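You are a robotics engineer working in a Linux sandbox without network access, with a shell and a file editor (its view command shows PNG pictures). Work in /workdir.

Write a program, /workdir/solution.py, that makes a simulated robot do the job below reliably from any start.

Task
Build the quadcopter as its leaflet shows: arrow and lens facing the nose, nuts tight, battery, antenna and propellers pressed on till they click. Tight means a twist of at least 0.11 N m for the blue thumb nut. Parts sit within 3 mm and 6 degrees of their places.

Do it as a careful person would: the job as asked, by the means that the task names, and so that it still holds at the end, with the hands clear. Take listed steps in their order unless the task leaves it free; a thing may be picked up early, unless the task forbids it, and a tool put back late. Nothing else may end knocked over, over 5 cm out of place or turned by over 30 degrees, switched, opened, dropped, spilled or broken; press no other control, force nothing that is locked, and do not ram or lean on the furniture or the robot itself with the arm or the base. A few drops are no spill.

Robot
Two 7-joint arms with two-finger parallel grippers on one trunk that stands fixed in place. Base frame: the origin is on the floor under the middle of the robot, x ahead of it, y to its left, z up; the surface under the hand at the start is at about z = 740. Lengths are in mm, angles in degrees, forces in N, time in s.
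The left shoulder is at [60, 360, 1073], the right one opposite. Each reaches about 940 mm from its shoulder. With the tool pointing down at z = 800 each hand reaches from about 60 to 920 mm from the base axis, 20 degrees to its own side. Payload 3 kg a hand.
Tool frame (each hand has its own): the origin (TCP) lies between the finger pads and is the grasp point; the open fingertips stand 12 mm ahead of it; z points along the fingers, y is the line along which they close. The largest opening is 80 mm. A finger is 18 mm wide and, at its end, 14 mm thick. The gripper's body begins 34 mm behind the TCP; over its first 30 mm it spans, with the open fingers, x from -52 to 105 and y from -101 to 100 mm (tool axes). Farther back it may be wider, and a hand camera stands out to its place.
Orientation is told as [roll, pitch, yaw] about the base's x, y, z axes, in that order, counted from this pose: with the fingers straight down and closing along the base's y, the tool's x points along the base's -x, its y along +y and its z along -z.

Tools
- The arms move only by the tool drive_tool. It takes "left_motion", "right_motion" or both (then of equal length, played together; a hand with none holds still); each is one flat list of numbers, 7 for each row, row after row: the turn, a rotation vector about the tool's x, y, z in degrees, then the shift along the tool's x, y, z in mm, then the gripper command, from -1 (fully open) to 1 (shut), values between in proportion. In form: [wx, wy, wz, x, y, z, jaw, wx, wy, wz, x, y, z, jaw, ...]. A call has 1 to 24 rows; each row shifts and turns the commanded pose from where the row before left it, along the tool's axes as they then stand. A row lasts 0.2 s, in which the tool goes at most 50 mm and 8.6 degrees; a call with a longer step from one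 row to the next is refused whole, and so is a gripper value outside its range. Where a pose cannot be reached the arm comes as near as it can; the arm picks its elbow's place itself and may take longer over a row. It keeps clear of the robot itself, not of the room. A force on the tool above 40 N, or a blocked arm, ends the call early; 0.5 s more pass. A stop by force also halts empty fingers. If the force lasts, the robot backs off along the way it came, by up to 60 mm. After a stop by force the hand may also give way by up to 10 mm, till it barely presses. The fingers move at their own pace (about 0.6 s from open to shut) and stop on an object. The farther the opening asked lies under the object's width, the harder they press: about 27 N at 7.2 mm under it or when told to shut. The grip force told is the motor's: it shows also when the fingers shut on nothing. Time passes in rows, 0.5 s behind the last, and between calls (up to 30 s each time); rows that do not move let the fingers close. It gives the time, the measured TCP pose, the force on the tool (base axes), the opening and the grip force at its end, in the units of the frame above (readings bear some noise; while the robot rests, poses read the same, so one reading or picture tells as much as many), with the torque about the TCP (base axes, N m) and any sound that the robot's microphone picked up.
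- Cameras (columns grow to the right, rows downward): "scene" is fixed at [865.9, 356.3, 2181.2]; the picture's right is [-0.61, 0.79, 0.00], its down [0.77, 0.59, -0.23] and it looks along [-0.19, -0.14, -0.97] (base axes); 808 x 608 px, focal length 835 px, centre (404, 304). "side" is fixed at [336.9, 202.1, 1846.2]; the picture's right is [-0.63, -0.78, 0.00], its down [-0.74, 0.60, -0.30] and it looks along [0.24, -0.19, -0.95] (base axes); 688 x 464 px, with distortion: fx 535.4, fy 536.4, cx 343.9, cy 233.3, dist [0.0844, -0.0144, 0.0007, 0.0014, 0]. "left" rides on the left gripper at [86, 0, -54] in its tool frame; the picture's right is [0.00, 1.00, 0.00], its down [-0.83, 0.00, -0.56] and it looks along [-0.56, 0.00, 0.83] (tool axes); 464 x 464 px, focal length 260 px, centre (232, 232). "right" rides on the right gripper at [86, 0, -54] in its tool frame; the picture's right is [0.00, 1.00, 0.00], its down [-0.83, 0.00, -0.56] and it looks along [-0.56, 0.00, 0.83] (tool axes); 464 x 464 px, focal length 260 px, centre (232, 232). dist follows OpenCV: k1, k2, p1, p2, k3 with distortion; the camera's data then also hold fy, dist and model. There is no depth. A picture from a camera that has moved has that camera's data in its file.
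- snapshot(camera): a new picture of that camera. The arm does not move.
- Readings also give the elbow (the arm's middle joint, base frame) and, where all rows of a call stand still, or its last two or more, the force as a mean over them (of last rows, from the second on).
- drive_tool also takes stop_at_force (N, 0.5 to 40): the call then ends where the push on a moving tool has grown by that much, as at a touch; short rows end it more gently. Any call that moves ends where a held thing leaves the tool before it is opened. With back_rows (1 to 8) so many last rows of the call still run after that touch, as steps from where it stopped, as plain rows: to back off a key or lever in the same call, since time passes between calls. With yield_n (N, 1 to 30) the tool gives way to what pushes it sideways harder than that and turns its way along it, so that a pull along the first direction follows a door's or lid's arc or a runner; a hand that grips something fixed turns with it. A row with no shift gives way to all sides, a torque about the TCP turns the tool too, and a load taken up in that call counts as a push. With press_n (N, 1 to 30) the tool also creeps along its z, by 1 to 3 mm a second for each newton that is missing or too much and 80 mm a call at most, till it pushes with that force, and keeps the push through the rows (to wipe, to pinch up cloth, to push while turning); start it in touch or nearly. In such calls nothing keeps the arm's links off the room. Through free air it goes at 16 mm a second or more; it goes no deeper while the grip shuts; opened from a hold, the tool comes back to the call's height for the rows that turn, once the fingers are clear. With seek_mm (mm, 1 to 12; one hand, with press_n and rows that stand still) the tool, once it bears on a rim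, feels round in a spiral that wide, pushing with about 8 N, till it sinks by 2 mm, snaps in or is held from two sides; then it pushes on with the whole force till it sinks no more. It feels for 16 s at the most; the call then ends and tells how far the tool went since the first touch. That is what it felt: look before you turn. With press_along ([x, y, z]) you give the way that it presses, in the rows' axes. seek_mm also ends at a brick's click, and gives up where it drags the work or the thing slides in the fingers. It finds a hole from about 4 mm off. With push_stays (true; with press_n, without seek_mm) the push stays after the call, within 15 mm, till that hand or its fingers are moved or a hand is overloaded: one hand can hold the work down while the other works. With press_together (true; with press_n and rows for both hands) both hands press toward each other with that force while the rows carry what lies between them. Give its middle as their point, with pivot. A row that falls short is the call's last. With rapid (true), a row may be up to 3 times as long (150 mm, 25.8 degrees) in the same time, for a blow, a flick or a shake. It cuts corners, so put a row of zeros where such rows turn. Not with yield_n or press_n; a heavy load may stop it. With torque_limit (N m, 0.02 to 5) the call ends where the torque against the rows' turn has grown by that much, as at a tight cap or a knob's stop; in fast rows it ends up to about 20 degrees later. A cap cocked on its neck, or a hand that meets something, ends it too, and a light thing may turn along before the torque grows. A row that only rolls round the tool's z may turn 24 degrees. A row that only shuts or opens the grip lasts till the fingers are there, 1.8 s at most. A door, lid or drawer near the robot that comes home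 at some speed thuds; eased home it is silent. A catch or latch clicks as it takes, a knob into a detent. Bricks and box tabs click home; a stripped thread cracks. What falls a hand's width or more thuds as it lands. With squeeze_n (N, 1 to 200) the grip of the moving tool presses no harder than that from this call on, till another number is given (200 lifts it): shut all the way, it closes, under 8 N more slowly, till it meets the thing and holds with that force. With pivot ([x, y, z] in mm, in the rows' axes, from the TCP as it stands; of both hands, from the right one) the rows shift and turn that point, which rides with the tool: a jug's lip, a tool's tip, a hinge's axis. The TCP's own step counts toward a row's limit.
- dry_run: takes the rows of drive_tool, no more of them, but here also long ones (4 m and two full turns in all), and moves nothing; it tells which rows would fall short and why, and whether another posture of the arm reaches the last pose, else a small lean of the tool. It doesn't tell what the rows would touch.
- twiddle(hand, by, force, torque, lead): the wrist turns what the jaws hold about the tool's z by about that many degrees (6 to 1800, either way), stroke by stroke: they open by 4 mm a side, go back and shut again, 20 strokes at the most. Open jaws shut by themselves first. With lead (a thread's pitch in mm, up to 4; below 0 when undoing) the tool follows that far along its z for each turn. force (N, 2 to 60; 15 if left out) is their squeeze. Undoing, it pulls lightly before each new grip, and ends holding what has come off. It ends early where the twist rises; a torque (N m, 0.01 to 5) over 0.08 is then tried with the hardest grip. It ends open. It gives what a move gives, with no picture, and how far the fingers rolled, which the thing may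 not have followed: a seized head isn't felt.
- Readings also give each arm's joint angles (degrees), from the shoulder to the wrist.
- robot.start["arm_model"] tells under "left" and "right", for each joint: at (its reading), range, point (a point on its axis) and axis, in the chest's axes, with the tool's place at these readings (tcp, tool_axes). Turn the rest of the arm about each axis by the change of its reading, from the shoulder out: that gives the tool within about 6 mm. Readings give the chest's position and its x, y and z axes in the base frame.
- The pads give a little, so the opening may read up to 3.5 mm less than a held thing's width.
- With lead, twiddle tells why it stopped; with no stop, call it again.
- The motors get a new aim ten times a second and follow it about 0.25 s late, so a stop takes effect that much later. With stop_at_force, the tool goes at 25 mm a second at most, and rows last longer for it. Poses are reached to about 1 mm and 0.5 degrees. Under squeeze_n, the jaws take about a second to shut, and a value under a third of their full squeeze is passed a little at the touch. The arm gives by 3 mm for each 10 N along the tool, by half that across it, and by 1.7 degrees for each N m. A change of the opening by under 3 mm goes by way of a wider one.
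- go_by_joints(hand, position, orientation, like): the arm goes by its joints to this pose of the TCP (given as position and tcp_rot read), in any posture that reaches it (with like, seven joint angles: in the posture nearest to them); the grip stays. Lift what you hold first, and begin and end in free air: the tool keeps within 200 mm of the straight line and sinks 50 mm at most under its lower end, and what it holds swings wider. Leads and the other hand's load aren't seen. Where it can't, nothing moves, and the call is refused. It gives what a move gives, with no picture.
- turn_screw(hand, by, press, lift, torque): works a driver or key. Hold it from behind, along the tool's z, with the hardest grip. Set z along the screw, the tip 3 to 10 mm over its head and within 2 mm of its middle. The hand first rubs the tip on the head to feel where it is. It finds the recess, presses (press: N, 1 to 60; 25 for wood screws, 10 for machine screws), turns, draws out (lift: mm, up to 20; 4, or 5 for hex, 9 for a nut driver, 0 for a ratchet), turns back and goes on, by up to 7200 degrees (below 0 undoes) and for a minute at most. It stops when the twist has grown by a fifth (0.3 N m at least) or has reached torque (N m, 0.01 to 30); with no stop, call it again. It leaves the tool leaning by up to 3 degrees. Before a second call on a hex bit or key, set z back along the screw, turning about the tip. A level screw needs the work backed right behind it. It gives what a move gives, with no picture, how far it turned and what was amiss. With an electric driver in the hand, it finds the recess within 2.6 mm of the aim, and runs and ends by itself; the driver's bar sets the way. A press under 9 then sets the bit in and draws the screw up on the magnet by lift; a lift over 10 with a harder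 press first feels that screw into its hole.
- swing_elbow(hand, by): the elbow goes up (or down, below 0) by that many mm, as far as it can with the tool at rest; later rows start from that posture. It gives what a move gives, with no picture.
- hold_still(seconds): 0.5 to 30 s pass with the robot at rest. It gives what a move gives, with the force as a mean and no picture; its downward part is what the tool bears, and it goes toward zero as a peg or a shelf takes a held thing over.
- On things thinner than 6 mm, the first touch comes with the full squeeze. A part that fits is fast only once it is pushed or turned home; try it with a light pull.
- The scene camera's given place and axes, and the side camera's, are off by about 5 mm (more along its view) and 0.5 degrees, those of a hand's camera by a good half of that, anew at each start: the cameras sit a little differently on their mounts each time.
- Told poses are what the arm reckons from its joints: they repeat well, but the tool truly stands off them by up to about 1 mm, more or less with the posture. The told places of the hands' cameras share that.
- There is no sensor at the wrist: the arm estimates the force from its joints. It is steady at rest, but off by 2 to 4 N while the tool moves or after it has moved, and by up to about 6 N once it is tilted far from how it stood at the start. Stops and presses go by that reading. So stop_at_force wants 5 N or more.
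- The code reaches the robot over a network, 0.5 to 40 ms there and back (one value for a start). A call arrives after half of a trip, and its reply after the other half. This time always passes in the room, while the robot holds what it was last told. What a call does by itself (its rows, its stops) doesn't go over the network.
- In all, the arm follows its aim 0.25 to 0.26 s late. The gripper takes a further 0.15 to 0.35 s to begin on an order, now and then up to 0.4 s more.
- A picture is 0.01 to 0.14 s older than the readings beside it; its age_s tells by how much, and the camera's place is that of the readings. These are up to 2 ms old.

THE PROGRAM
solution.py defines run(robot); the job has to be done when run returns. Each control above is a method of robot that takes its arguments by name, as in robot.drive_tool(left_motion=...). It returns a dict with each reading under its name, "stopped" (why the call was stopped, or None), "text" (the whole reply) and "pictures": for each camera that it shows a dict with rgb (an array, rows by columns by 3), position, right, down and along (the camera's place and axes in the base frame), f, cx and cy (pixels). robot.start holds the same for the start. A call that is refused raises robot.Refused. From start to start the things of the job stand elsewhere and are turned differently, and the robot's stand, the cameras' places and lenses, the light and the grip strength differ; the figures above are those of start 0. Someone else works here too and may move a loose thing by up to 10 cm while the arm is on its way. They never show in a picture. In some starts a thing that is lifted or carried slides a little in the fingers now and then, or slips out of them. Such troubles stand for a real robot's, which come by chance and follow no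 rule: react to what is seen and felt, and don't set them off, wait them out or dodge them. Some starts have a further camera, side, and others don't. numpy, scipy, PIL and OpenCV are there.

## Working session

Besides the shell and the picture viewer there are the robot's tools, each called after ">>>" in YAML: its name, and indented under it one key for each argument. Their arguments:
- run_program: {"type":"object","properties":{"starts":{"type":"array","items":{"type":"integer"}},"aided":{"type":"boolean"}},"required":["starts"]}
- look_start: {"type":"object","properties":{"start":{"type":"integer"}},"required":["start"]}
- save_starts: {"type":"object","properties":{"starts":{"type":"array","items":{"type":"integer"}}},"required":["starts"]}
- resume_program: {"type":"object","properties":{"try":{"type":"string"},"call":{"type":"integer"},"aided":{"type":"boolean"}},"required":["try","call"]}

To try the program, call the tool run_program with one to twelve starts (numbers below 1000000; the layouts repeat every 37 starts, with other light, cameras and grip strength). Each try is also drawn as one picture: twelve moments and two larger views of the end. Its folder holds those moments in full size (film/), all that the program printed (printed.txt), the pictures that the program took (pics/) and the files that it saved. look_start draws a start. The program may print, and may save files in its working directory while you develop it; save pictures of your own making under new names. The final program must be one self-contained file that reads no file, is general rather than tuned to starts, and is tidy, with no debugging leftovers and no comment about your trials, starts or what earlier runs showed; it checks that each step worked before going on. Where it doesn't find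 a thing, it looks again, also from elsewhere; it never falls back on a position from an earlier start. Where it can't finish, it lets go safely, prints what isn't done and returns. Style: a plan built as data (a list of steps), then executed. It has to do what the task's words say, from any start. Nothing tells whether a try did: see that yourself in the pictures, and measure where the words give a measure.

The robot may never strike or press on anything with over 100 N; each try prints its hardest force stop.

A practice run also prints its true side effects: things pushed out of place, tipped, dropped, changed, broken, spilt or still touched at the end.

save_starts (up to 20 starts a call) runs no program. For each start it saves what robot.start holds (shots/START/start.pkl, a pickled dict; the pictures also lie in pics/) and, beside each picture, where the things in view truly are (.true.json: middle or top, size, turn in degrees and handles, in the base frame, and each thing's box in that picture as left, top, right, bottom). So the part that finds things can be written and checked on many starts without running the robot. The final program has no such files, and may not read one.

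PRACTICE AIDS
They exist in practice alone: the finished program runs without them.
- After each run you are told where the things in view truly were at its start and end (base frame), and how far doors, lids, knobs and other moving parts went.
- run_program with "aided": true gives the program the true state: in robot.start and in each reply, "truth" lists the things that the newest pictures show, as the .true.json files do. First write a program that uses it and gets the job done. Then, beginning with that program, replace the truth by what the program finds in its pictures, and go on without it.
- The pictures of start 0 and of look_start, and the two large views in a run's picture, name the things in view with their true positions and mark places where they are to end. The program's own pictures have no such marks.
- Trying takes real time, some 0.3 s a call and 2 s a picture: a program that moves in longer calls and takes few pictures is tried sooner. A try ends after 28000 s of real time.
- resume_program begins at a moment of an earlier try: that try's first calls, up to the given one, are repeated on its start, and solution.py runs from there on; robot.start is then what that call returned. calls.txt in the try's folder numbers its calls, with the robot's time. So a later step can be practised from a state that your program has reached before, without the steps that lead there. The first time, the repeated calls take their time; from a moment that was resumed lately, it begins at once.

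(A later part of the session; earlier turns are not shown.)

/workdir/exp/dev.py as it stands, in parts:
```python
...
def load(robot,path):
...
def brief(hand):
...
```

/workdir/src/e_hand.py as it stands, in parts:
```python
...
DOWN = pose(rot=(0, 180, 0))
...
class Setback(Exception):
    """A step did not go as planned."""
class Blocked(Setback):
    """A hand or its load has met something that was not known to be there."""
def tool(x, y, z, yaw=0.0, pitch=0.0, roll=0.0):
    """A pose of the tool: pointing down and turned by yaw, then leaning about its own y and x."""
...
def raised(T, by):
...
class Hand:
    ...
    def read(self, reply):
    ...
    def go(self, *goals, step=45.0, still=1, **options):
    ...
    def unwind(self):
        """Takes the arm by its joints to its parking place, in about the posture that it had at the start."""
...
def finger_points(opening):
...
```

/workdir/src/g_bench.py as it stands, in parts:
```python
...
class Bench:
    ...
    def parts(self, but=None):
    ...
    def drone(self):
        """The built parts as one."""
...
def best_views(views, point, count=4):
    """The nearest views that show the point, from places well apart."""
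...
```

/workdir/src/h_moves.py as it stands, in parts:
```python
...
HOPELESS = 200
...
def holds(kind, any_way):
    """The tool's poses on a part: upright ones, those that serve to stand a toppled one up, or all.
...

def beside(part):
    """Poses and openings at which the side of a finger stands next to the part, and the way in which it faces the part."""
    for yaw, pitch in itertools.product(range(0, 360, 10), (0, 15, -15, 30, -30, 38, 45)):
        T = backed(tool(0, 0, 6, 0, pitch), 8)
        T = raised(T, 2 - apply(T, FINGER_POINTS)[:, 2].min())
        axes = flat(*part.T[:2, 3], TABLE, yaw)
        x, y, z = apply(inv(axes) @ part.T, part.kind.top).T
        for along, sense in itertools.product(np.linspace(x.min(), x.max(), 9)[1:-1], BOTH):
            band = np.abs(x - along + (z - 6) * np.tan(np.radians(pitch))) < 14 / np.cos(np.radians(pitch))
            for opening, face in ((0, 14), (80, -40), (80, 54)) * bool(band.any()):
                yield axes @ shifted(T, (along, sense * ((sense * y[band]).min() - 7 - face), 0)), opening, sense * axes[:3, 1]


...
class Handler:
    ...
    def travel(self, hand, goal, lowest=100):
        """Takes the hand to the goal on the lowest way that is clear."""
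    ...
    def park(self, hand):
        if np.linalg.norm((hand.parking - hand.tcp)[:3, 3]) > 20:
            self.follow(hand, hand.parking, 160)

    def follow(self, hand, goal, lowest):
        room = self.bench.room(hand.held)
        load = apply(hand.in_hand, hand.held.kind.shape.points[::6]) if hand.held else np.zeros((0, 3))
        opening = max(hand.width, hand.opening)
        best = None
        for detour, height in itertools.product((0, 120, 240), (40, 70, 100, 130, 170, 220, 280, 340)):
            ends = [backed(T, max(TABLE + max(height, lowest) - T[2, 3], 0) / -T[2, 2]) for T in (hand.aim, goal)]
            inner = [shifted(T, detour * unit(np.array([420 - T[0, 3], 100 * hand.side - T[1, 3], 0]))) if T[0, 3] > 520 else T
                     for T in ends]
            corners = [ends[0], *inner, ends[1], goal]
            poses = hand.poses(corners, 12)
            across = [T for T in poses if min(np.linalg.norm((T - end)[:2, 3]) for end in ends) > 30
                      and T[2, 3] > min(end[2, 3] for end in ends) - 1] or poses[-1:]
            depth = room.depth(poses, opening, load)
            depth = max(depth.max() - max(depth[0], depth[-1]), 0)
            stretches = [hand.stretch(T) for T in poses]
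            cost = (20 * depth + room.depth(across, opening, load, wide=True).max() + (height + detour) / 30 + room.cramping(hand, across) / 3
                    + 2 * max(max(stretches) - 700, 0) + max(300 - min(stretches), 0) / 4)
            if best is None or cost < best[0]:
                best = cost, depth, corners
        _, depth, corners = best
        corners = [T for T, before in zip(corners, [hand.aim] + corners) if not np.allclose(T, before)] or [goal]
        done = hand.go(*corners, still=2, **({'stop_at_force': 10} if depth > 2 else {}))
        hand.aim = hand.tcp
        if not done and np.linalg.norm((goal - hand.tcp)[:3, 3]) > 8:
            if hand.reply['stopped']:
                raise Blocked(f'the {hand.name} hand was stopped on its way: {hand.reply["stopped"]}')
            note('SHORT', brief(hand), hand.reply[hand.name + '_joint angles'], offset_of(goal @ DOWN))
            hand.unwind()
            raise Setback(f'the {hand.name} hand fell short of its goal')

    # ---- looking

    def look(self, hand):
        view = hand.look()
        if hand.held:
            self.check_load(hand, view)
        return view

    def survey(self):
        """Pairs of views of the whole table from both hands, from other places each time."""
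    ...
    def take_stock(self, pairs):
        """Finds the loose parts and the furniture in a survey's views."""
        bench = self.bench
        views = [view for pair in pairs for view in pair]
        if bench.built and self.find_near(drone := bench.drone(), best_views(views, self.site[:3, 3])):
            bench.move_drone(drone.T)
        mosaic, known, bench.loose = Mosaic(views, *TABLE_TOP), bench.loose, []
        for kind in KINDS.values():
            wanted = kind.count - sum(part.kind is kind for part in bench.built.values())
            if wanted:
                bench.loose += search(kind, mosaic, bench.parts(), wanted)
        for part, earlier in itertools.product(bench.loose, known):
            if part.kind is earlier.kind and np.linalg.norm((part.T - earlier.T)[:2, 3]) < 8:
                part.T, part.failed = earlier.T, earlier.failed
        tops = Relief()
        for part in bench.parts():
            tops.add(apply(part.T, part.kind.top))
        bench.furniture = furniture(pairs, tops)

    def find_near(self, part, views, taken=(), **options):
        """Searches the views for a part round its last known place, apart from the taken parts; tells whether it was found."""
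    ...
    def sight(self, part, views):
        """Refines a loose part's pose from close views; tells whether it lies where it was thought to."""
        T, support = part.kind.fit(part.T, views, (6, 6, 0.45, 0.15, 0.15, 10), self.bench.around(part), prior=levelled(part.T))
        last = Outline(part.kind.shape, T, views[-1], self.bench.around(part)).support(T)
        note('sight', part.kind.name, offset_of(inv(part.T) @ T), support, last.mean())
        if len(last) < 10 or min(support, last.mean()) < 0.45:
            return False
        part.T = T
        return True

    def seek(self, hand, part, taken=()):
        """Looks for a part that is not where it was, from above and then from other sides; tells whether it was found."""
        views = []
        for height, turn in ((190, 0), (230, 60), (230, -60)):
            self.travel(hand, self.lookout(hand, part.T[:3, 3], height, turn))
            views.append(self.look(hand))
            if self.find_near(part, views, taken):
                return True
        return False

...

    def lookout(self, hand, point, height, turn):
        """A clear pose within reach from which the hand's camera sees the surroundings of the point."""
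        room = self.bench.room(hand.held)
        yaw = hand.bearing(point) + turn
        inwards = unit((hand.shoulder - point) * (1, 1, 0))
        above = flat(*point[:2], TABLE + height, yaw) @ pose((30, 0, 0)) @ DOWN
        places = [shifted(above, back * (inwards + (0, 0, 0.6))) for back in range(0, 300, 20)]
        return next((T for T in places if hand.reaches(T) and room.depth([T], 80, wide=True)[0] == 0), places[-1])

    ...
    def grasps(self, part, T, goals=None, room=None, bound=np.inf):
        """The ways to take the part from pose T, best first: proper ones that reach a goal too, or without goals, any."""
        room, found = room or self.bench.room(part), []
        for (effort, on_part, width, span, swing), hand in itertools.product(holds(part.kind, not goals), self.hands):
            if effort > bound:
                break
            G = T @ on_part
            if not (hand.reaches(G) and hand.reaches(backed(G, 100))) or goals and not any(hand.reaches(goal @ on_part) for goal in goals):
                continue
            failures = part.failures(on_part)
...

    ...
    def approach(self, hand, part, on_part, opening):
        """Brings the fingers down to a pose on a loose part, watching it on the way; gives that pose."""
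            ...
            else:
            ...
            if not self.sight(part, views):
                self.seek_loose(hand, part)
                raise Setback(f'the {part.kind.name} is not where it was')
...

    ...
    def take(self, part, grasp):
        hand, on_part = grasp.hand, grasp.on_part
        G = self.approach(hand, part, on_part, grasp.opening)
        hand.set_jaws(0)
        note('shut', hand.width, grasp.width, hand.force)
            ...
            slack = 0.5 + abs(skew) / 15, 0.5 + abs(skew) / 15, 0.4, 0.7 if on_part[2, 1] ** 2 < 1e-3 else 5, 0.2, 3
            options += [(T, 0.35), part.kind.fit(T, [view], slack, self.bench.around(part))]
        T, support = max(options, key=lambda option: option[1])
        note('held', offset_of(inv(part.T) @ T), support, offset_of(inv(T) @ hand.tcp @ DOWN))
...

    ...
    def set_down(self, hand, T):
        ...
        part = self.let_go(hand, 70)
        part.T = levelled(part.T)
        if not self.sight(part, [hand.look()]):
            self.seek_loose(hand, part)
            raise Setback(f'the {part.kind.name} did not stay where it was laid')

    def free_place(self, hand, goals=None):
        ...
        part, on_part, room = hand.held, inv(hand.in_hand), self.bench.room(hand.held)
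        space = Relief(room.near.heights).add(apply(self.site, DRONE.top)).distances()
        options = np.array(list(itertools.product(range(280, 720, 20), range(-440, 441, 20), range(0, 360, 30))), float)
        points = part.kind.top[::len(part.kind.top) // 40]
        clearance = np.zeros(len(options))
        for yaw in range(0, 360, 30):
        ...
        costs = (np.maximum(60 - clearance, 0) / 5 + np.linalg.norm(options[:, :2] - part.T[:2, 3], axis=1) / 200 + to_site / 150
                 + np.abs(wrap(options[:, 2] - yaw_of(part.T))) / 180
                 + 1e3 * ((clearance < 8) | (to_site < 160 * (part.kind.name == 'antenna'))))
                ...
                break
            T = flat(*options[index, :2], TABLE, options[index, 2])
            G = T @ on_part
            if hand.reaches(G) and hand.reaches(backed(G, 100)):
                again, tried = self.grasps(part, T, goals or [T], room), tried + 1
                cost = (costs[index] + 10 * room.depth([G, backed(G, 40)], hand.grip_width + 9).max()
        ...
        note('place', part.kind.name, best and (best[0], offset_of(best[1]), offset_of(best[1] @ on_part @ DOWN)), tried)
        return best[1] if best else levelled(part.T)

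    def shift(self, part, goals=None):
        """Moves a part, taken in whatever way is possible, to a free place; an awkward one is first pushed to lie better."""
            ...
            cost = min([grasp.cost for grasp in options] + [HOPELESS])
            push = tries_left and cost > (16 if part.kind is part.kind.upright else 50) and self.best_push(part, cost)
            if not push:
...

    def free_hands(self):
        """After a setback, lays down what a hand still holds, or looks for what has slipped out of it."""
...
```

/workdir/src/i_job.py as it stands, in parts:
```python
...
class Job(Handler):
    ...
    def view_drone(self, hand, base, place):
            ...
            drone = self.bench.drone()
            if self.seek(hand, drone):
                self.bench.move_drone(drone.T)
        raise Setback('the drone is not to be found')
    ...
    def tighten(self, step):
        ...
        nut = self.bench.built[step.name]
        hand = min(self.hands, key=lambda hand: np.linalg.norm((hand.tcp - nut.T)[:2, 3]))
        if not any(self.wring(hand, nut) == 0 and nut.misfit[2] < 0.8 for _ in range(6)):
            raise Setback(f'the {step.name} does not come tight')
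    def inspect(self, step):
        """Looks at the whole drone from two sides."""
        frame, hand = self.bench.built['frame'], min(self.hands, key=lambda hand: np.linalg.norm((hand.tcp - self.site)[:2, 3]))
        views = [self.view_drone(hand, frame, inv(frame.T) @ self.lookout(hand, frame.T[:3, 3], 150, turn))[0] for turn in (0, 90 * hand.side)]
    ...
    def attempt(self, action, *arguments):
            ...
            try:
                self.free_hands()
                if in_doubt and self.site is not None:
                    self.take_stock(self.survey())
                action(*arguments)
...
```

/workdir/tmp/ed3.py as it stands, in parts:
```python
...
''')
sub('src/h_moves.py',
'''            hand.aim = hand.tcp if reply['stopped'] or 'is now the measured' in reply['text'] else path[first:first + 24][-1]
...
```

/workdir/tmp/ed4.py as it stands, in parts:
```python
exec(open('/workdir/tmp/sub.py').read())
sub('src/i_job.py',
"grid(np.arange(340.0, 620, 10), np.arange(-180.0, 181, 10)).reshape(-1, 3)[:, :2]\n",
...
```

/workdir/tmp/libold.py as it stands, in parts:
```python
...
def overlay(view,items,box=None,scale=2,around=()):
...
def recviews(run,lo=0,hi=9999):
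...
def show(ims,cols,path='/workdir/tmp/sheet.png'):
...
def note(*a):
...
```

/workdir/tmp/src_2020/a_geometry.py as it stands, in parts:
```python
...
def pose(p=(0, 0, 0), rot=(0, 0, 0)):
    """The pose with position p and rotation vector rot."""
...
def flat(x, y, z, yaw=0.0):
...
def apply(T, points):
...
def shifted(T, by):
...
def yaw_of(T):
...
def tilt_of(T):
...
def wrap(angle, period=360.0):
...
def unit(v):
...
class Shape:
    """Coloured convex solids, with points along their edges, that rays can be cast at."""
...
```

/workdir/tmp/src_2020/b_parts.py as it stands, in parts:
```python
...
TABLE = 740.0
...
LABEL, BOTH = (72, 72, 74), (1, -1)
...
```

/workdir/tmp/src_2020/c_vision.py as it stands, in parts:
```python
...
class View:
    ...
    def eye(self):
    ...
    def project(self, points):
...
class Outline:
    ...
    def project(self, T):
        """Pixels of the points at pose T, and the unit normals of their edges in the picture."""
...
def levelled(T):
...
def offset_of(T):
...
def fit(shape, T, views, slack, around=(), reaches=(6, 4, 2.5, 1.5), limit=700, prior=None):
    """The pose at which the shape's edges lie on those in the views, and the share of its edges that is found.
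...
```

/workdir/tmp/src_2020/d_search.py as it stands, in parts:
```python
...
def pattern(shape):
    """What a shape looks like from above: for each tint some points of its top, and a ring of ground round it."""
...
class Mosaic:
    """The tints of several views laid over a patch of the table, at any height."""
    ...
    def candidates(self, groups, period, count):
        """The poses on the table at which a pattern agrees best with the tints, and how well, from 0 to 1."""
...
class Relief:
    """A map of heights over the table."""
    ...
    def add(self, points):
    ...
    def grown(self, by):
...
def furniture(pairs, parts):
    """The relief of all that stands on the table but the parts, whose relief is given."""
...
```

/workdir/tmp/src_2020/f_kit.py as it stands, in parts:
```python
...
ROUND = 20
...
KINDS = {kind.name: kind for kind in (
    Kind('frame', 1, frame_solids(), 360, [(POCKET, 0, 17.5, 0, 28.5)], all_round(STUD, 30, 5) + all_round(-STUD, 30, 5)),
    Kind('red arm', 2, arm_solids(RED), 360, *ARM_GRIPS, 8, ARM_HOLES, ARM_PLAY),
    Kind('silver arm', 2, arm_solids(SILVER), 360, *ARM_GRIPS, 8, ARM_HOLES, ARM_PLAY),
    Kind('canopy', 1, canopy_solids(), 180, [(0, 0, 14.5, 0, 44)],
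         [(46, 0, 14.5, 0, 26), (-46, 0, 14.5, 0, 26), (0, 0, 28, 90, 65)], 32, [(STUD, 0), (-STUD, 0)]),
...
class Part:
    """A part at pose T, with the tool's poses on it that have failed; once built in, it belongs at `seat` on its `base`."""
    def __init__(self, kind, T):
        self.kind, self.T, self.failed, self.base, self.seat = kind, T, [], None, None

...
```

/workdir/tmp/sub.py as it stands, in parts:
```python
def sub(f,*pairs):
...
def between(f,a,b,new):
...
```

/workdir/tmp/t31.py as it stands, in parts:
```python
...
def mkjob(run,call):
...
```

```bash
cd /workdir && grep -n -A8 "^def levelled\|^def tilt_of\|^def circle" src/a_geometry.py src/b_parts.py src/c_vision.py | cut -d- -f3- ; sed -n '/^class Outline/,$p' src/c_vision.py; python - <<'EOF'
import json,glob
t=json.load(open(sorted(glob.glob('/workdir/shots/6/pics/*scene*.true.json'))[0])); t=t['things'] if isinstance(t,dict) else t; print(t[1])
EOF
```

```text
src/a_geometry.py:45:def tilt_of(T):
    return np.degrees(np.arccos(np.clip(T[2, 2], -1, 1)))


def wrap(angle, period=360.0):
    return (angle + period / 2) % period - period / 2


def unit(v):

src/a_geometry.py:66:def circle(r, x=0.0, y=0.0, n=20):
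    a = (np.arange(n) + 0.5) * 2 * np.pi / n
    return np.c_[np.cos(a), np.sin(a)] * r * (1 + 3.3 / n ** 2) + (x, y)


def rect(lx, ly, r=0.0, x=0.0, y=0.0):
    """Outline of a rectangle whose corners are rounded with radius r."""
    arc = np.linspace(0, np.pi / 2, 5 if r else 1)
    corners = [np.c_[np.cos(arc + k * np.pi / 2), np.sin(arc + k * np.pi / 2)] * r + (sx * (lx / 2 - r), sy * (ly / 2 - r))

src/c_vision.py:183:def levelled(T):
    return flat(*T[:2, 3], TABLE, yaw_of(T))


def offset_of(T):
    return np.r_[T[:3, 3], rotvec(T)]


def align(outlines, T, prior, slack, reach):
class Outline:
    """The edge points of a shape at pose T that a view shows, and the colour step expected across each."""

    def __init__(self, shape, T, view, around=(), limit=700):
        self.view = view
        to_eye = unit(apply(inv(T), view.eye) - shape.points)
        left, right = (shape.left * to_eye).sum(1) > 0, (shape.right * to_eye).sum(1) > 0
        crease = (shape.left * shape.right).sum(1) < 0.5
        seen = shape.lengths * np.linalg.norm(np.cross(to_eye, shape.tangents), axis=1)
        seen *= ((left != right) | (left & crease)) & view.contains(view.project(apply(T, shape.points)), 4)
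        spacing = max(seen.sum() / (2 * limit), 1.5 * view.pixel_size(T[:3, 3]))
        chosen = np.flatnonzero(np.diff(np.floor(np.r_[0, np.cumsum(seen)] / spacing)))
        offset = apply(T, shape.points[chosen]) - view.eye
        rays, distance = unit(offset), np.linalg.norm(offset, axis=1)
        side = unit(np.cross(rays, shape.tangents[chosen] @ T[:3, :3].T)) * 0.9 / view.focal[0]
        things = [(shape, T), *around, *view.hidden]
        depth, colour, owner = (a.reshape(3, len(rays), *a.shape[1:]) for a in
                                trace(things, view.eye, unit(np.vstack([rays + side, rays - side, rays]))))
        step = (colour[0] - colour[1]) / (colour[:2].mean((0, 3))[..., None] + 25)
        covered = (depth[2] < distance - 0.4) | ((owner[:2] > 0) & (depth[:2] < distance - 2)).any(0)
        keep = ~covered & (np.linalg.norm(step[:, 0], axis=1) > 0.2)
        self.chosen, self.step = chosen[keep], unit(step[keep])
        self.points = shape.points[self.chosen]
        self.sides = side[keep] @ T[:3, :3]
        self.tangents = shape.tangents[self.chosen]

    def project(self, T):
        """Pixels of the points at pose T, and the unit normals of their edges in the picture."""
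        pixels, ahead, aside = (self.view.project(apply(T, self.points + d))
                                for d in (0, 0.1 * self.tangents, 20 * self.sides))
        normals = unit(ahead - pixels)[:, ::-1] * (1, -1)
        return pixels, normals * np.sign(((aside - pixels) * normals).sum(1))[:, None]

    def match(self, T, reach):
        """Seeks each edge within `reach` pixels across it: gives the pixels found, the normals and weights."""
        pixels, normals = self.project(T)
        offsets = np.arange(-reach - 1.5, reach + 1.6, 0.5)
        line = pixels[:, None] + offsets[None, :, None] * normals[:, None]
        along = (normals[:, ::-1] * (1, -1))[:, None] * 0.8
        colours = sum(self.view.colours(line + k * along) for k in (-1, 0, 1)) / 3
        slope = ((colours[:, 2:] - colours[:, :-2]) @ self.step.transpose(0, 2, 1)).max(2)
        before, here, after = slope[:, :-2], slope[:, 1:-1], slope[:, 2:]
        strength = here / (colours[:, 2:-2].mean(2) + 25)
        rating = np.sqrt(np.clip(strength, 0, 0.4)) * np.exp(-0.5 * (offsets[2:-2] / reach) ** 2)
        best = np.arange(len(pixels)), (rating * (here >= before) * (here > after)).argmax(1)
        before, here, after, strength = before[best], here[best], after[best], strength[best]
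        peak = (here >= before) & (here > after)
        shift = offsets[2:-2][best[1]] + 0.25 * peak * (before - after) / np.minimum(before - 2 * here + after, -1e-6)
        return pixels + shift[:, None] * normals, normals, peak * np.clip((strength - 0.04) / 0.12, 0, 1)

    def equations(self, T, found, tolerance):
        """Weighted misses of the matched edges in pixels, and their slopes for steps of the shape and of the camera."""
        pixels, normals, weights = found
        camera = inv(self.view.T) @ T
        local = apply(camera, self.points)
        miss = ((pixels - self.view.project(apply(T, self.points))) * normals).sum(1)
        slope = normals * self.view.focal / local[:, 2:]
        slope = np.c_[slope, -(slope * local[:, :2]).sum(1) / local[:, 2]]
        own = slope @ camera[:3, :3]
        slopes = np.c_[own, np.radians(np.cross(self.points, own)), -slope, -np.radians(np.cross(local, slope))]
        weights = np.sqrt(weights * min(1 / 8, 80 / max(len(miss), 1))) / (1 + (miss / tolerance) ** 2) / 0.45
        return miss * weights, slopes * weights[:, None]

    def support(self, T):
        """For each edge point, how well the picture shows an edge right there, from 0 to 1."""
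        pixels, _, weights = self.match(T, 2)
        return weights * np.exp(-0.5 * (np.linalg.norm(pixels - self.project(T)[0], axis=1) / 0.9) ** 4)

    def learn(self, T):
        """Keeps only the edges that the view shows, and moves their points to where it shows them."""
        keep = self.support(T) > 0.5
        distances = np.linalg.norm(apply(T, self.points) - self.view.eye, axis=1, keepdims=True)
        self.points = apply(inv(T), self.view.eye + self.view.rays(self.match(T, 2)[0]) * distances)[keep]
        self.step, self.sides, self.tangents = self.step[keep], self.sides[keep], self.tangents[keep]
        return self

    def refer_to(self, T):
        """Goes over to the axes of pose T."""
        self.points, self.sides, self.tangents = apply(inv(T), self.points), self.sides @ T[:3, :3], self.tangents @ T[:3, :3]

    def in_view(self, view):
        other = copy.copy(self)
        other.view = view
        return other


def levelled(T):
    return flat(*T[:2, 3], TABLE, yaw_of(T))


def offset_of(T):
    return np.r_[T[:3, 3], rotvec(T)]


def align(outlines, T, prior, slack, reach):
    """Moves pose T so that the outlines come to lie on the edges that are found within reach of them."""
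    stiffness = 1 / np.array(slack, float)
    matches = [outline.match(T, reach) for outline in outlines]
    for tolerance in (reach, reach / 2, reach / 2):
        misses, slopes = zip(*[outline.equations(T, found, tolerance) for outline, found in zip(outlines, matches)])
        A = np.vstack([np.vstack(slopes)[:, :6], np.diag(stiffness)])
        b = np.concatenate([*misses, -offset_of(inv(prior) @ T) * stiffness])
        step = np.linalg.solve(A.T @ A, A.T @ b)
        T = T @ pose(step[:3], step[3:])
    return T


def fit(shape, T, views, slack, around=(), reaches=(6, 4, 2.5, 1.5), limit=700, prior=None):
    """The pose at which the shape's edges lie on those in the views, and the share of its edges that is found.

    `slack` tells how far it may be from the prior pose, along and about its own axes."""
    prior = T if prior is None else prior
    drawn = None
    for reach in reaches:
        if drawn is None or np.abs(offset_of(inv(drawn) @ T)).max() > 1.5:
            drawn, outlines = T, [Outline(shape, T, view, around, limit) for view in views]
            outlines = [outline for outline in outlines if len(outline.points) > 5]
        if not outlines:
            return T, 0.0
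        T = align(outlines, T, prior, slack, reach)
    return T, float(np.concatenate([outline.support(T) for outline in outlines]).mean())


def calibrate(shape, T, views, around=()):
    """Fits the pose of a shape that lies on the table together with the error of the camera's mount."""
    stiffness = 1 / np.array([50, 50, 0.02, 0.15, 0.15, 50, 3.5, 3.5, 3.5, 0.4, 0.4, 0.4])
    camera, prior = views[0].camera, levelled(T)
    seen = [fit(shape, T, [view], (5, 5, 3, 0.5, 0.5, 5), around, (12, 9, 6, 4, 2.5, 1.5)) for view in views]
    best = max(score for _, score in seen)
    outlines = [(Outline(shape, own, view, around), own) for (own, score), view in zip(seen, views) if score > 0.7 * best]
    matches = [outline.match(own, 1.5) for outline, own in outlines]
    for tolerance in (20, 10, 5, 2, 1, 0.7, 0.7):
        misses, slopes = zip(*[o.equations(T, found, tolerance) for (o, _), found in zip(outlines, matches)])
        A = np.vstack([*slopes, np.diag(stiffness)])
        b = np.concatenate([*misses, -np.r_[offset_of(inv(prior) @ T), offset_of(camera.error)] * stiffness])
        step = np.linalg.solve(A.T @ A, A.T @ b)
        T, camera.error = T @ pose(step[:3], step[3:6]), camera.error @ pose(step[6:9], step[9:])
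    return T, float(np.concatenate([outline.support(T) for outline, _ in outlines]).mean())
{'name': 'red motor arm', 'centre': [605.0, 230.0, 760.0], 'size': [121.0, 30.0, 41.0], 'yaw': 2.0, 'tilt': 0, 'foot_top_z': [740.0, 781.0]}
```

```bash
cd /workdir && cat >> src/g_bench.py <<'EOF'


@functools.cache
def attitudes(kind):
    """Ways in which a fallen part may lie, each with the pattern that it then shows."""
    axes = [(1, 0, 0), (-1, 0, 0), (0, 1, 0), (0, -1, 0)][:1 if kind.period == ROUND else 4]
    rests = [np.eye(4)] + [pose(rot=tilt * np.array(axis)) for tilt in (14, 35, 62, 90) for axis in axes]
    rests = [raised(rest, -apply(rest, kind.shape.points)[:, 2].min()) for rest in rests]
    return [(rest, pattern(Shape([(apply(rest, points), colour) for points, colour in kind.solids])))
            for rest in rests if apply(rest, kind.shape.points)[:, 2].max() < 70]


def tumbled(kind, mosaic, others):
    """The pose of a part that may lie any way, on the table or on the other parts, and how well the views bear it out."""
    def known(T):
        return any(part.kind.name.split()[-1] == kind.name.split()[-1] and np.linalg.norm((part.T - T)[:3, 3]) < 12
                   and (kind.radius < 30 or abs(part.T[:3, 0] @ T[:3, 0]) > 0.97) for part in others)

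    def refined(T, agreement, slack, reaches, limit):
        around = [part.thing for part in others if np.linalg.norm((part.T - T)[:2, 3]) < part.kind.radius + kind.radius]
        T, support = kind.fit(T, best_views(mosaic.views, T[:3, 3]), slack, around, reaches, limit)
        return support * agreement ** 0.5 * (apply(T, kind.shape.points)[:, 2].min() > TABLE - 2.5 and not known(T)), T, agreement
    guesses = [(agreement, raised(T, lift) @ rest) for (rest, groups), lift in itertools.product(attitudes(kind), (0, 10, 22, 36))
               for T, agreement in mosaic.candidates({name: points + (0, 0, lift) for name, points in groups.items()}, 360, 4)]
    found, tried = [], collections.Counter()
    for agreement, T in sorted(guesses, key=lambda guess: -guess[0]):
        spot = tuple(np.rint(T[:2, 3] / 30))
        if len(found) < 45 and tried[spot] < 15 and not known(T):
            tried[spot] += 1
            found += [refined(T @ flat(0, 0, 0, turn), agreement, (6, 6, 6, 15, 15, 15), (8, 5, 3, 2), 120)
                      for turn in (range(0, 360, 90) if kind.name in ('camera', 'flight controller') and T[2, 2] > 0.9 else (0,))]
    found = [refined(T, agreement, (4, 4, 4, 10, 10, 10), (4, 2.5, 1.5), 400) for _, T, agreement in sorted(found, key=lambda r: -r[0])[:6]]
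    note('tumbled', kind.name, [(round(s, 2), round(a, 2), T[:3, 3].round(), round(tilt_of(T))) for s, T, a in sorted(found, key=lambda r: -r[0])[:3]])
    return max(found, key=lambda result: result[0] + 0.04 * (tilt_of(result[1]) < 4), default=(0, None))[:2]
EOF
cat > tmp/t40.py <<'EOF'
exec(open('/workdir/tmp/t31.py').read())
import time
job=mkjob('038_start16',74); LOUD=1
p=min([p for p in job.bench.loose if p.kind.name=='red arm'],key=lambda p:np.linalg.norm(p.T[:2,3]-(300,0)))
V=list(recviews('038_start16',86,94).values())[:3]
t=time.time(); s,T=tumbled(p.kind,Mosaic(V,np.array([380,-30])-125,np.array([380,-30])+125),job.bench.parts(p)); print(time.time()-t,s,offset_of(T))
show([overlay(v,[(p.kind.shape,T)],(v.project(T[None,:3,3])[0],230),3) for v in V],3)
p.T=T
for g in job.grasps(p,T)[:5]: print(g.cost,offset_of(g.on_part@DOWN),tilt_of(T@g.on_part@DOWN))
EOF
python tmp/t40.py
```

```text
tumbled red arm [(0.47, 0.7, array([384., -48., 761.]), 94), (0.46, 0.67, array([384., -48., 761.]), 94), (0.46, 0.68, array([384., -48., 761.]), 94)]
9.340880393981934 0.47053523963333527 [384.05 -48.   760.63  36.32 105.58  94.94]
701.9603643971649 [ 49.37   3.65  29.02 -18.28  42.24  31.14] 69.4074966559438
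703.9603643971649 [ 49.37   3.65  29.02 -18.28  42.24  31.14] 69.4074966559438
707.2684273721211 [-23.63   3.65  16.81 -18.28  42.24  31.14] 69.4074966559438
709.2684273721211 [-23.63   3.65  16.81 -18.28  42.24  31.14] 69.4074966559438
718.4674376373654 [ 49.66   3.28  29.02 -11.31  45.02  39.83] 72.41900326677752
```

View /workdir/tmp/sheet.png

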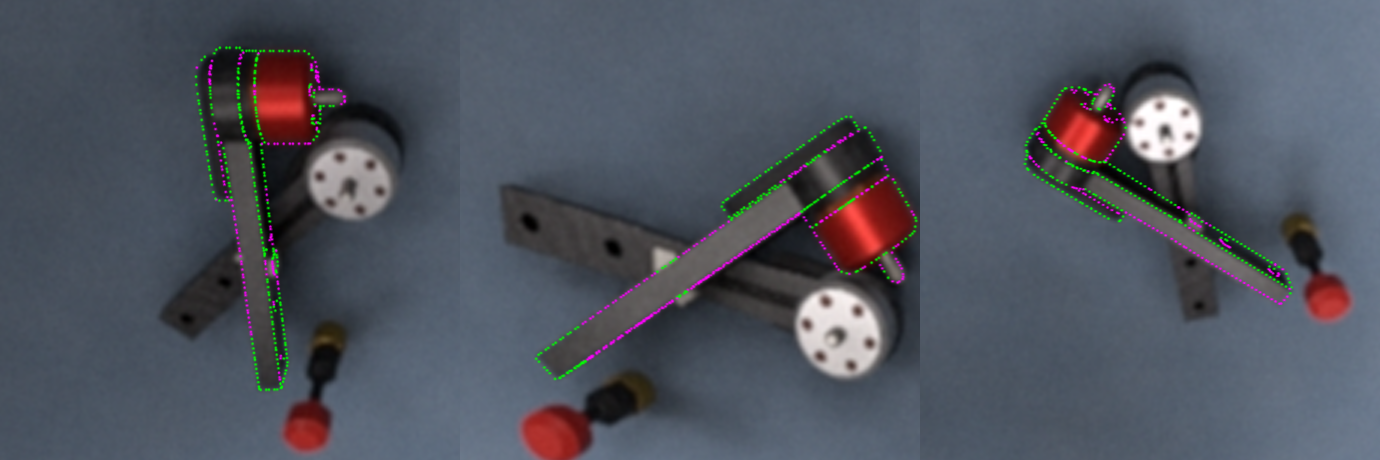

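```bash
cd /workdir && cat > tmp/ed5.py <<'EOF'
exec(open('/workdir/tmp/sub.py').read())
sub('src/c_vision.py','''def offset_of(T):''','''def askew(T):
    """Whether a part at pose T does not stand flat on the table."""
    return tilt_of(T) > 4 or T[2, 3] > TABLE + 2.5


def offset_of(T):''')
sub('src/g_bench.py',"0.04 * (tilt_of(result[1]) < 4)","0.04 * (not askew(result[1]))")
sub('src/h_moves.py',
'''def beside(part):''','''def most_upright(kind, on_part):
    """The most upright pose in which a hand that holds a part at `on_part` can lower it onto the table at the origin."""
    rests = [tool(0, 0, 0, 0, pitch) @ inv(on_part) for pitch in range(-56, 57, 2)]
    points = np.vstack([kind.shape.points[::8], apply(on_part, finger_points(40))])
    rests = [shifted(T, (*-T[:2, 3], -apply(T, points)[:, 2].min())) for T in rests]
    return min(rests, key=lambda T: tilt_of(T) + apply(T, kind.top.mean(0))[2])


@functools.cache
def pinches(kind, up):
    """Holds like those above on a part that lies askew, in whose axes `up` points up; those that set it upright cost less."""
    up, found = unit(np.array(up)), []
    axes = [axis for axis in (*np.eye(3), unit(np.cross(up, (1e-6, 0, 1)))) if abs(axis @ up) < 0.4]
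    for axis, sense, lean in itertools.product(axes, BOTH, (0, 18, -18, 33, -33, 47, -47)):
        axes, ahead = np.eye(4), unit(np.cross(up, sense * axis))
        axes[:3, :3] = np.array([ahead, sense * axis, np.cross(ahead, sense * axis)]).T
        axes = axes @ pose(rot=(0, lean, 0))
        points = apply(inv(axes), kind.shape.points)
        for along, bite in itertools.product(np.arange(points[:, 0].min() + 7, points[:, 0].max() - 3, 7), (8, 13, 19, 25)):
            band = points[np.abs(points[:, 0] - along) < 9]
            tip = band[:, 2].min(initial=1e3) + bite
            x, y, z = band[band[:, 2] < tip].T
            if len(y) == 0 or not 4 < np.ptp(y) < 66:
                continue
            sides = [np.c_[x, z][touch & (z > tip - 21)] for touch in (y < y.min() + 0.8, y > y.max() - 0.8)]
            if min(map(len, sides)) == 0:
                continue
            low, high = np.max([side.min(0) for side in sides], 0), np.min([side.max(0) for side in sides], 0)
            if (high > low).all() and abs((low + high)[0] / 2 - along) < 5 and low[1] < tip - 4:
                T = axes @ pose((along, (y.min() + y.max()) / 2, tip - 12.5))
                rest = most_upright(kind, T)
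                cost = (4 + abs(lean) / 16 + abs(along - points[:, 0].mean()) / 20 + 20 / (tip - low[1])
                        + np.interp(tilt_of(rest), (0, 15, 50, 180), (0, 2, 20, 40)) + apply(rest, kind.shape.points)[:, 2].min() / 2)
                found.append((cost, T, np.ptp(y), np.ptp(y), np.eye(4)))
    return sorted(found + holds(kind, True), key=lambda hold: hold[0])


def beside(part):''',
'''        T, support = part.kind.fit(part.T, views, (6, 6, 0.45, 0.15, 0.15, 10), self.bench.around(part), prior=levelled(part.T))
''','''        slack, prior = ((4, 4, 4, 6, 6, 6), part.T) if askew(part.T) else ((6, 6, 0.45, 0.15, 0.15, 10), levelled(part.T))
        T, support = part.kind.fit(part.T, views, slack, self.bench.around(part), prior=prior)
''',
"min(support, last.mean()) < 0.45:","min(support, last.mean()) < (0.35 if askew(part.T) else 0.45):",
'''        for (effort, on_part, width, span, swing), hand in itertools.product(holds(part.kind, not goals), self.hands):
''','''        among = pinches(part.kind, tuple(T[2, :3].round(2))) if askew(T) else holds(part.kind, not goals)
        for (effort, on_part, width, span, swing), hand in itertools.product(among, self.hands):
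''',
'''            options += [(T, 0.35), part.kind.fit(T, [view], slack, self.bench.around(part))]
''','''            options += [(T, 0.35), part.kind.fit(T, [view], (1.5, 1.5, 1.5, 5, 5, 5) if askew(T) else slack, self.bench.around(part))]
''',
'''        part.T = levelled(part.T)
        if not self.sight(part, [hand.look()]):
''','''        part.T, part.failed = levelled(part.T), []
        if askew(T):
            self.seek_loose(hand, part, fallen=True)
        elif not self.sight(part, [hand.look()]):
''',
'''        space = Relief(room.near.heights)''','''        rest = most_upright(part.kind, on_part) if part.fallen else np.eye(4)
        space = Relief(room.near.heights)''',
"        points = part.kind.top[::len(part.kind.top) // 40]\n","        points = apply(rest, part.kind.top[::len(part.kind.top) // 40])\n",
"            T = flat(*options[index, :2], TABLE, options[index, 2])\n","            T = flat(*options[index, :2], TABLE, options[index, 2]) @ rest\n",
"self.grasps(part, T, goals or [T], room), tried + 1","self.grasps(part, T, None if askew(T) else goals or [T], room, HOPELESS), tried + 1 + 9 * askew(T)",
"np.abs(wrap(options[:, 2] - yaw_of(part.T)))","np.abs(wrap(options[:, 2] - yaw_of(part.T @ inv(rest))))",
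"        return best[1] if best else levelled(part.T)\n","        return best[1] if best else levelled(part.T @ inv(rest)) @ rest\n",
"            push = tries_left and cost","            push = tries_left and not askew(part.T) and cost",
"        G = self.approach(hand, part, on_part, grasp.opening)\n","        G, part.fallen = self.approach(hand, part, on_part, grasp.opening), askew(part.T)\n",
'''                    self.seek_loose(hand, part)''','''                    self.seek_loose(hand, part, fallen=True)''',
)
s=open('/workdir/src/h_moves.py').read().replace('''                self.seek_loose(hand, part, fallen=True)
                raise Setback(f'the {part.kind.name} is not where''','XX'); assert 'XX' not in s
between('src/h_moves.py','    def seek(self, hand, part, taken=()):','    def lookout(','''    def views_of(self, hand, point):
        """Gives more and more views of a point's surroundings, from above and then from other sides."""
        views = []
        for height, turn in ((190, 0), (230, 60), (230, -60)):
            self.travel(hand, self.lookout(hand, point, height, turn))
            views.append(self.look(hand))
            yield views

    def seek_loose(self, hand, part, fallen=False):
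        """Finds a loose part again, however it lies, or else strikes it off, so that the whole table is searched."""
        others, kind = self.bench.parts(part), part.kind.upright
        taken = [other for other in others if other.kind.name == kind.name or other not in self.bench.loose]
        for views in self.views_of(hand, part.T[:3, 3]):
            if (kind.toppled or not fallen) and self.find_near(part, views, taken, least=0.55):
                return
        score, T = tumbled(kind, Mosaic(views, part.T[:2, 3] - 125, part.T[:2, 3] + 125), others)
        if score > 0.33:
            part.kind, part.T = kind, T if askew(T) else levelled(T)
        else:
            self.bench.loose.remove(part)

    def loose_part(self, kind, near):
        """The loose part of this kind that lies nearest to a pose."""
        def known():
            return [part for part in self.bench.loose if part.kind.upright is kind]
        if not known():
            mosaic = self.take_stock(self.survey())
            score, T = (0, None) if known() else tumbled(kind, mosaic, self.bench.parts())
            if score > 0.2:
                self.bench.loose.append(Part(kind, T))
                self.seek_loose(self.nearest_hand(T), self.bench.loose[-1], fallen=True)
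                self.bench.furniture.heights *= Relief().add(apply(T, kind.shape.points)).grown(20).heights == 0
                self.set_upright()
        if not known():
            raise Setback(f'no {kind.name} is to be seen')
        return min(known(), key=lambda part: np.linalg.norm((part.T - near)[:2, 3]) + 100 * len(part.failed))

    def nearest_hand(self, T):
        return min(self.hands, key=lambda hand: np.linalg.norm((hand.tcp - T)[:2, 3]))

''')
sub('src/h_moves.py',
'''        for part, earlier in itertools.product(bench.loose, known):
            if part.kind is earlier.kind and np.linalg.norm((part.T - earlier.T)[:2, 3]) < 8:
                part.T, part.failed = earlier.T, earlier.failed
''','''        for earlier in known:
            alike = [part for part in bench.parts() if part.kind.name == earlier.kind.name]
            same = [part for part in alike if np.linalg.norm((part.T - earlier.T)[:2, 3]) < 12]
            if same:
                same[0].failed = earlier.failed
            elif len(alike) < earlier.kind.upright.count:
                bench.loose.append(earlier)
''',
'''        bench.furniture = furniture(pairs, tops)
''','''        bench.furniture = furniture(pairs, tops)
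        return mosaic
''',
'''        """Finds the loose parts and the furniture in a survey's views."""''','''        """Finds the loose parts and the furniture in a survey's views, whose mosaic it gives."""''',
'''    def free_hands(self):''','''    def set_upright(self):
        """Moves each part that lies askew to a free place, again and again till it stands upright."""
        for part in list(self.bench.loose):
            for tries_left in range(5, -1, -1):
                if part in self.bench.loose and askew(part.T):
                    if not tries_left:
                        raise Setback(f'the {part.kind.name} does not come upright')
                    self.shift(part)

    def free_hands(self):''',
'''        if np.linalg.norm((hand.parking - hand.tcp)[:3, 3]) > 20:
            self.follow(hand, hand.parking, 160)
''','''        if np.linalg.norm((hand.parking - hand.tcp)[:3, 3]) > 20:
            self.follow(hand, hand.parking, 160)
            if abs(hand.reply[hand.name + '_joint angles'][2]) > 100:
                hand.unwind()
''',
'''    def follow(self, hand, goal, lowest):
        room =''','''    def follow(self, hand, goal, lowest):
        """Takes the hand to the goal, anew from where it is if the arm falls short."""
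        for _ in range(3):
            corners, depth = self.route(hand, goal, lowest)
            done = hand.go(*corners, still=2, **({'stop_at_force': 10} if depth > 2 else {}))
            hand.aim = hand.tcp
            if done or np.linalg.norm((goal - hand.tcp)[:3, 3]) < 8:
                return
            if hand.reply['stopped']:
                raise Blocked(f'the {hand.name} hand was stopped on its way: {hand.reply["stopped"]}')
            note('SHORT', brief(hand), hand.reply[hand.name + '_joint angles'], offset_of(goal @ DOWN))
            if 'stretched' not in hand.reply['text']:
                hand.unwind()
        raise Setback(f'the {hand.name} hand falls short of its goal')

    def route(self, hand, goal, lowest):
        """The corners of the best way to the goal, and how deep it may come into things."""
        room =''',
"2 * max(max(stretches) - 700, 0)","np.interp(max(stretches), (700, 712, 800), (0, 24, 2000))")
between('src/h_moves.py',"        corners = [T for T, before in zip(corners","    # ---- looking","""        return [T for T, before in zip(corners, [hand.aim] + corners) if not np.allclose(T, before)] or [goal], depth

""")
sub('src/f_kit.py',"self.kind, self.T, self.failed, self.base, self.seat = kind, T, [], None, None","self.kind, self.T, self.failed, self.fallen, self.base, self.seat = kind, T, [], False, None, None")
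sub('src/i_job.py',
"            if self.seek(hand, drone):\n","            if any(self.find_near(drone, views) for views in self.views_of(hand, drone.T[:3, 3])):\n",
"        hand = min(self.hands, key=lambda hand: np.linalg.norm((hand.tcp - nut.T)[:2, 3]))\n","        hand = self.nearest_hand(nut.T)\n",
"min(self.hands, key=lambda hand: np.linalg.norm((hand.tcp - self.site)[:2, 3]))","self.nearest_hand(self.site)",
'''                self.free_hands()
''','''                self.free_hands()
                self.set_upright()
''')
EOF
python tmp/ed5.py && grep -n "seek_loose" src/*.py && cat >> tmp/t40.py <<'EOF'
job.bench.loose=[p]; p.T=flat(500,-100,0)@raised(pose(rot=(90,0,0)),755); t=time.time()
for g in job.grasps(p,p.T)[:5]: print(round(g.cost,1),g.hand.name,offset_of(g.on_part@DOWN),tilt_of(p.T@g.on_part@DOWN),g.width,offset_of(most_upright(p.kind,g.on_part)))
print(time.time()-t)
for k in KINDS.values():
  for r in ((90,0,0),(0,90,0),(180,0,0),(20,0,0),(0,15,0)):
    T=pose(rot=r); T=flat(500,-100,740,30)@raised(T,-apply(T,k.shape.points)[:,2].min()); q=Part(k,T); job.bench.loose=[q]; t=time.time(); g=job.grasps(q,T)
    print(k.name,r,*((round(g[0].cost),'lean',round(tilt_of(T@g[0].on_part@DOWN)),'w',round(g[0].width),'-> tilt',round(tilt_of(most_upright(k,g[0].on_part)))) if g else ()),'%.0fs'%(time.time()-t),end=' | ')
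  print()
EOF
python tmp/t40.py
```

```text
src/h_moves.py:306:    def seek_loose(self, hand, part, fallen=False):
src/h_moves.py:328:                self.seek_loose(self.nearest_hand(T), self.bench.loose[-1], fallen=True)
src/h_moves.py:429:                self.seek_loose(hand, part)
src/h_moves.py:451:        self.seek_loose(hand, part)
src/h_moves.py:526:            self.seek_loose(hand, part, fallen=True)
src/h_moves.py:528:            self.seek_loose(hand, part)
src/h_moves.py:604:                    self.seek_loose(hand, part, fallen=True)
tumbled red arm [(0.47, 0.7, array([384., -48., 761.]), 94), (0.46, 0.67, array([384., -48., 761.]), 94), (0.46, 0.68, array([384., -48., 761.]), 94)]
7.322124481201172 0.47053523963333527 [384.05 -48.   760.63  36.32 105.58  94.94]
34.93557474955906 [  54.98    6.54   16.02   24.03 -114.18 -114.18] 18.241680639732095
35.209873325756035 [  52.56   12.03   16.02   24.03 -114.18 -114.18] 18.241680639732095
35.568587774215416 [  54.98    6.54   16.02   24.03 -114.18 -114.18] 18.241680639732095
35.63196291649212 [-32.25   8.36   8.12 -89.92  -4.53   4.53] 3.706298622841968
35.67028320840635 [-11.13   8.17   8.91 -89.92  -4.53   4.53] 3.706298622841968
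8.5 right [ 45.     6.27  29.73 -44.43  44.43  81.82] 32.99999999999999 27.94107115887709 [  0.     0.     0.21   0.79  -0.79 -90.  ]
8.5 right [ 45.     6.27  29.73 -44.43  44.43  81.82] 32.99999999999999 27.941057958891065 [  0.     0.     0.21   0.79  -0.79 -90.  ]
9.5 right [ 45.     1.99  26.22 -55.85  55.85  76.87] 17.999999999999968 27.94107115887709 [  0.     0.     3.28  12.56 -12.56 -89.36]
9.5 right [ 45.     1.99  26.22 -55.85  55.85  76.87] 17.999999999999968 27.941057958891065 [  0.     0.     3.28  12.56 -12.56 -89.36]
10.2 right [ 45.     7.7   28.08 -55.85  55.85  76.87] 17.999999999999968 27.94107115887709 [  0.     0.     3.28  12.56 -12.56 -89.36]
3.2715795040130615
frame (90, 0, 0) 9 lean 45 w 5 -> tilt 1 3s | frame (0, 90, 0) 8 lean 33 w 5 -> tilt 1 6s | frame (180, 0, 0) 34 lean 33 w 54 -> tilt 91 8s | frame (20, 0, 0) 0 lean 20 w 28 -> tilt 0 4s | frame (0, 15, 0) 0 lean 15 w 28 -> tilt 0 7s | 
red arm (90, 0, 0) 9 lean 33 w 28 -> tilt 1 0s | red arm (0, 90, 0) 8 lean 45 w 14 -> tilt 1 6s | red arm (180, 0, 0) 34 lean 33 w 30 -> tilt 91 13s | red arm (20, 0, 0) 3 lean 20 w 28 -> tilt 0 4s | red arm (0, 15, 0) 0 lean 15 w 14 -> tilt 0 7s | 
silver arm (90, 0, 0) 9 lean 33 w 28 -> tilt 1 3s | silver arm (0, 90, 0) 8 lean 45 w 14 -> tilt 1 6s | silver arm (180, 0, 0) 34 lean 33 w 30 -> tilt 91 10s | silver arm (20, 0, 0) 3 lean 20 w 28 -> tilt 0 4s | silver arm (0, 15, 0) 0 lean 15 w 14 -> tilt 0 5s | 
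canopy (90, 0, 0) 32 lean 0 w 20 -> tilt 90 3s | canopy (0, 90, 0) 8 lean 33 w 44 -> tilt 1 4s | canopy (180, 0, 0) 34 lean 33 w 44 -> tilt 91 9s | canopy (20, 0, 0) 3 lean 20 w 65 -> tilt 0 2s | canopy (0, 15, 0) 0 lean 15 w 44 -> tilt 0 4s | 
power board (90, 0, 0) 11 lean 18 w 59 -> tilt 16 3s | power board (0, 90, 0) 8 lean 33 w 53 -> tilt 1 4s | power board (180, 0, 0) 34 lean 33 w 53 -> tilt 91 6s | power board (20, 0, 0) 3 lean 20 w 27 -> tilt 0 2s | power board (0, 15, 0) 0 lean 15 w 53 -> tilt 0 4s | 
battery (90, 0, 0) 8 lean 33 w 58 -> tilt 1 3s | battery (0, 90, 0) 8 lean 33 w 30 -> tilt 1 4s | battery (180, 0, 0) 34 lean 33 w 58 -> tilt 91 5s | battery (20, 0, 0) 2 lean 20 w 30 -> tilt 0 3s | battery (0, 15, 0) 0 lean 15 w 30 -> tilt 0 3s | 
orange propeller (90, 0, 0) 32 lean 0 w 9 -> tilt 90 1s | orange propeller (0, 90, 0) 8 lean 45 w 16 -> tilt 1 1s | orange propeller (180, 0, 0) 35 lean 33 w 16 -> tilt 91 3s | orange propeller (20, 0, 0) 4 lean 13 w 16 -> tilt 7 1s | orange propeller (0, 15, 0) 0 lean 15 w 16 -> tilt 0 2s | 
green propeller (90, 0, 0) 32 lean 0 w 9 -> tilt 90 1s | green propeller (0, 90, 0) 8 lean 45 w 16 -> tilt 1 1s | green propeller (180, 0, 0) 35 lean 33 w 16 -> tilt 91 3s | green propeller (20, 0, 0) 4 lean 13 w 16 -> tilt 7 1s | green propeller (0, 15, 0) 0 lean 15 w 16 -> tilt 0 2s | 
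flight controller (90, 0, 0) 8 lean 33 w 34 -> tilt 1 2s | flight controller (0, 90, 0) 8 lean 33 w 34 -> tilt 1 2s | flight controller (180, 0, 0) 35 lean 33 w 34 -> tilt 91 3s | flight controller (20, 0, 0) 3 lean 20 w 34 -> tilt 0 2s | flight controller (0, 15, 0) 0 lean 15 w 34 -> tilt 0 2s | 
antenna (90, 0, 0) 10 lean 33 w 16 -> tilt 1 2s | antenna (0, 90, 0) 9 lean 33 w 13 -> tilt 1 2s | antenna (180, 0, 0) 34 lean 33 w 13 -> tilt 91 2s | antenna (20, 0, 0) 0 lean 20 w 12 -> tilt 0 1s | antenna (0, 15, 0) 0 lean 15 w 12 -> tilt 0 1s | 
nut (90, 0, 0) 10 lean 33 w 18 -> tilt 1 1s | nut (0, 90, 0) 9 lean 33 w 18 -> tilt 1 1s | nut (180, 0, 0) 36 lean 33 w 18 -> tilt 91 3s | nut (20, 0, 0) 0 lean 20 w 18 -> tilt 0 1s | nut (0, 15, 0) 0 lean 15 w 18 -> tilt 0 1s | 
camera (90, 0, 0) 8 lean 33 w 29 -> tilt 1 2s | camera (0, 90, 0) 8 lean 33 w 22 -> tilt 1 2s | camera (180, 0, 0) 34 lean 33 w 22 -> tilt 91 3s | camera (20, 0, 0) 0 lean 20 w 22 -> tilt 0 2s | camera (0, 15, 0) 0 lean 15 w 22 -> tilt 0 2s | 
```

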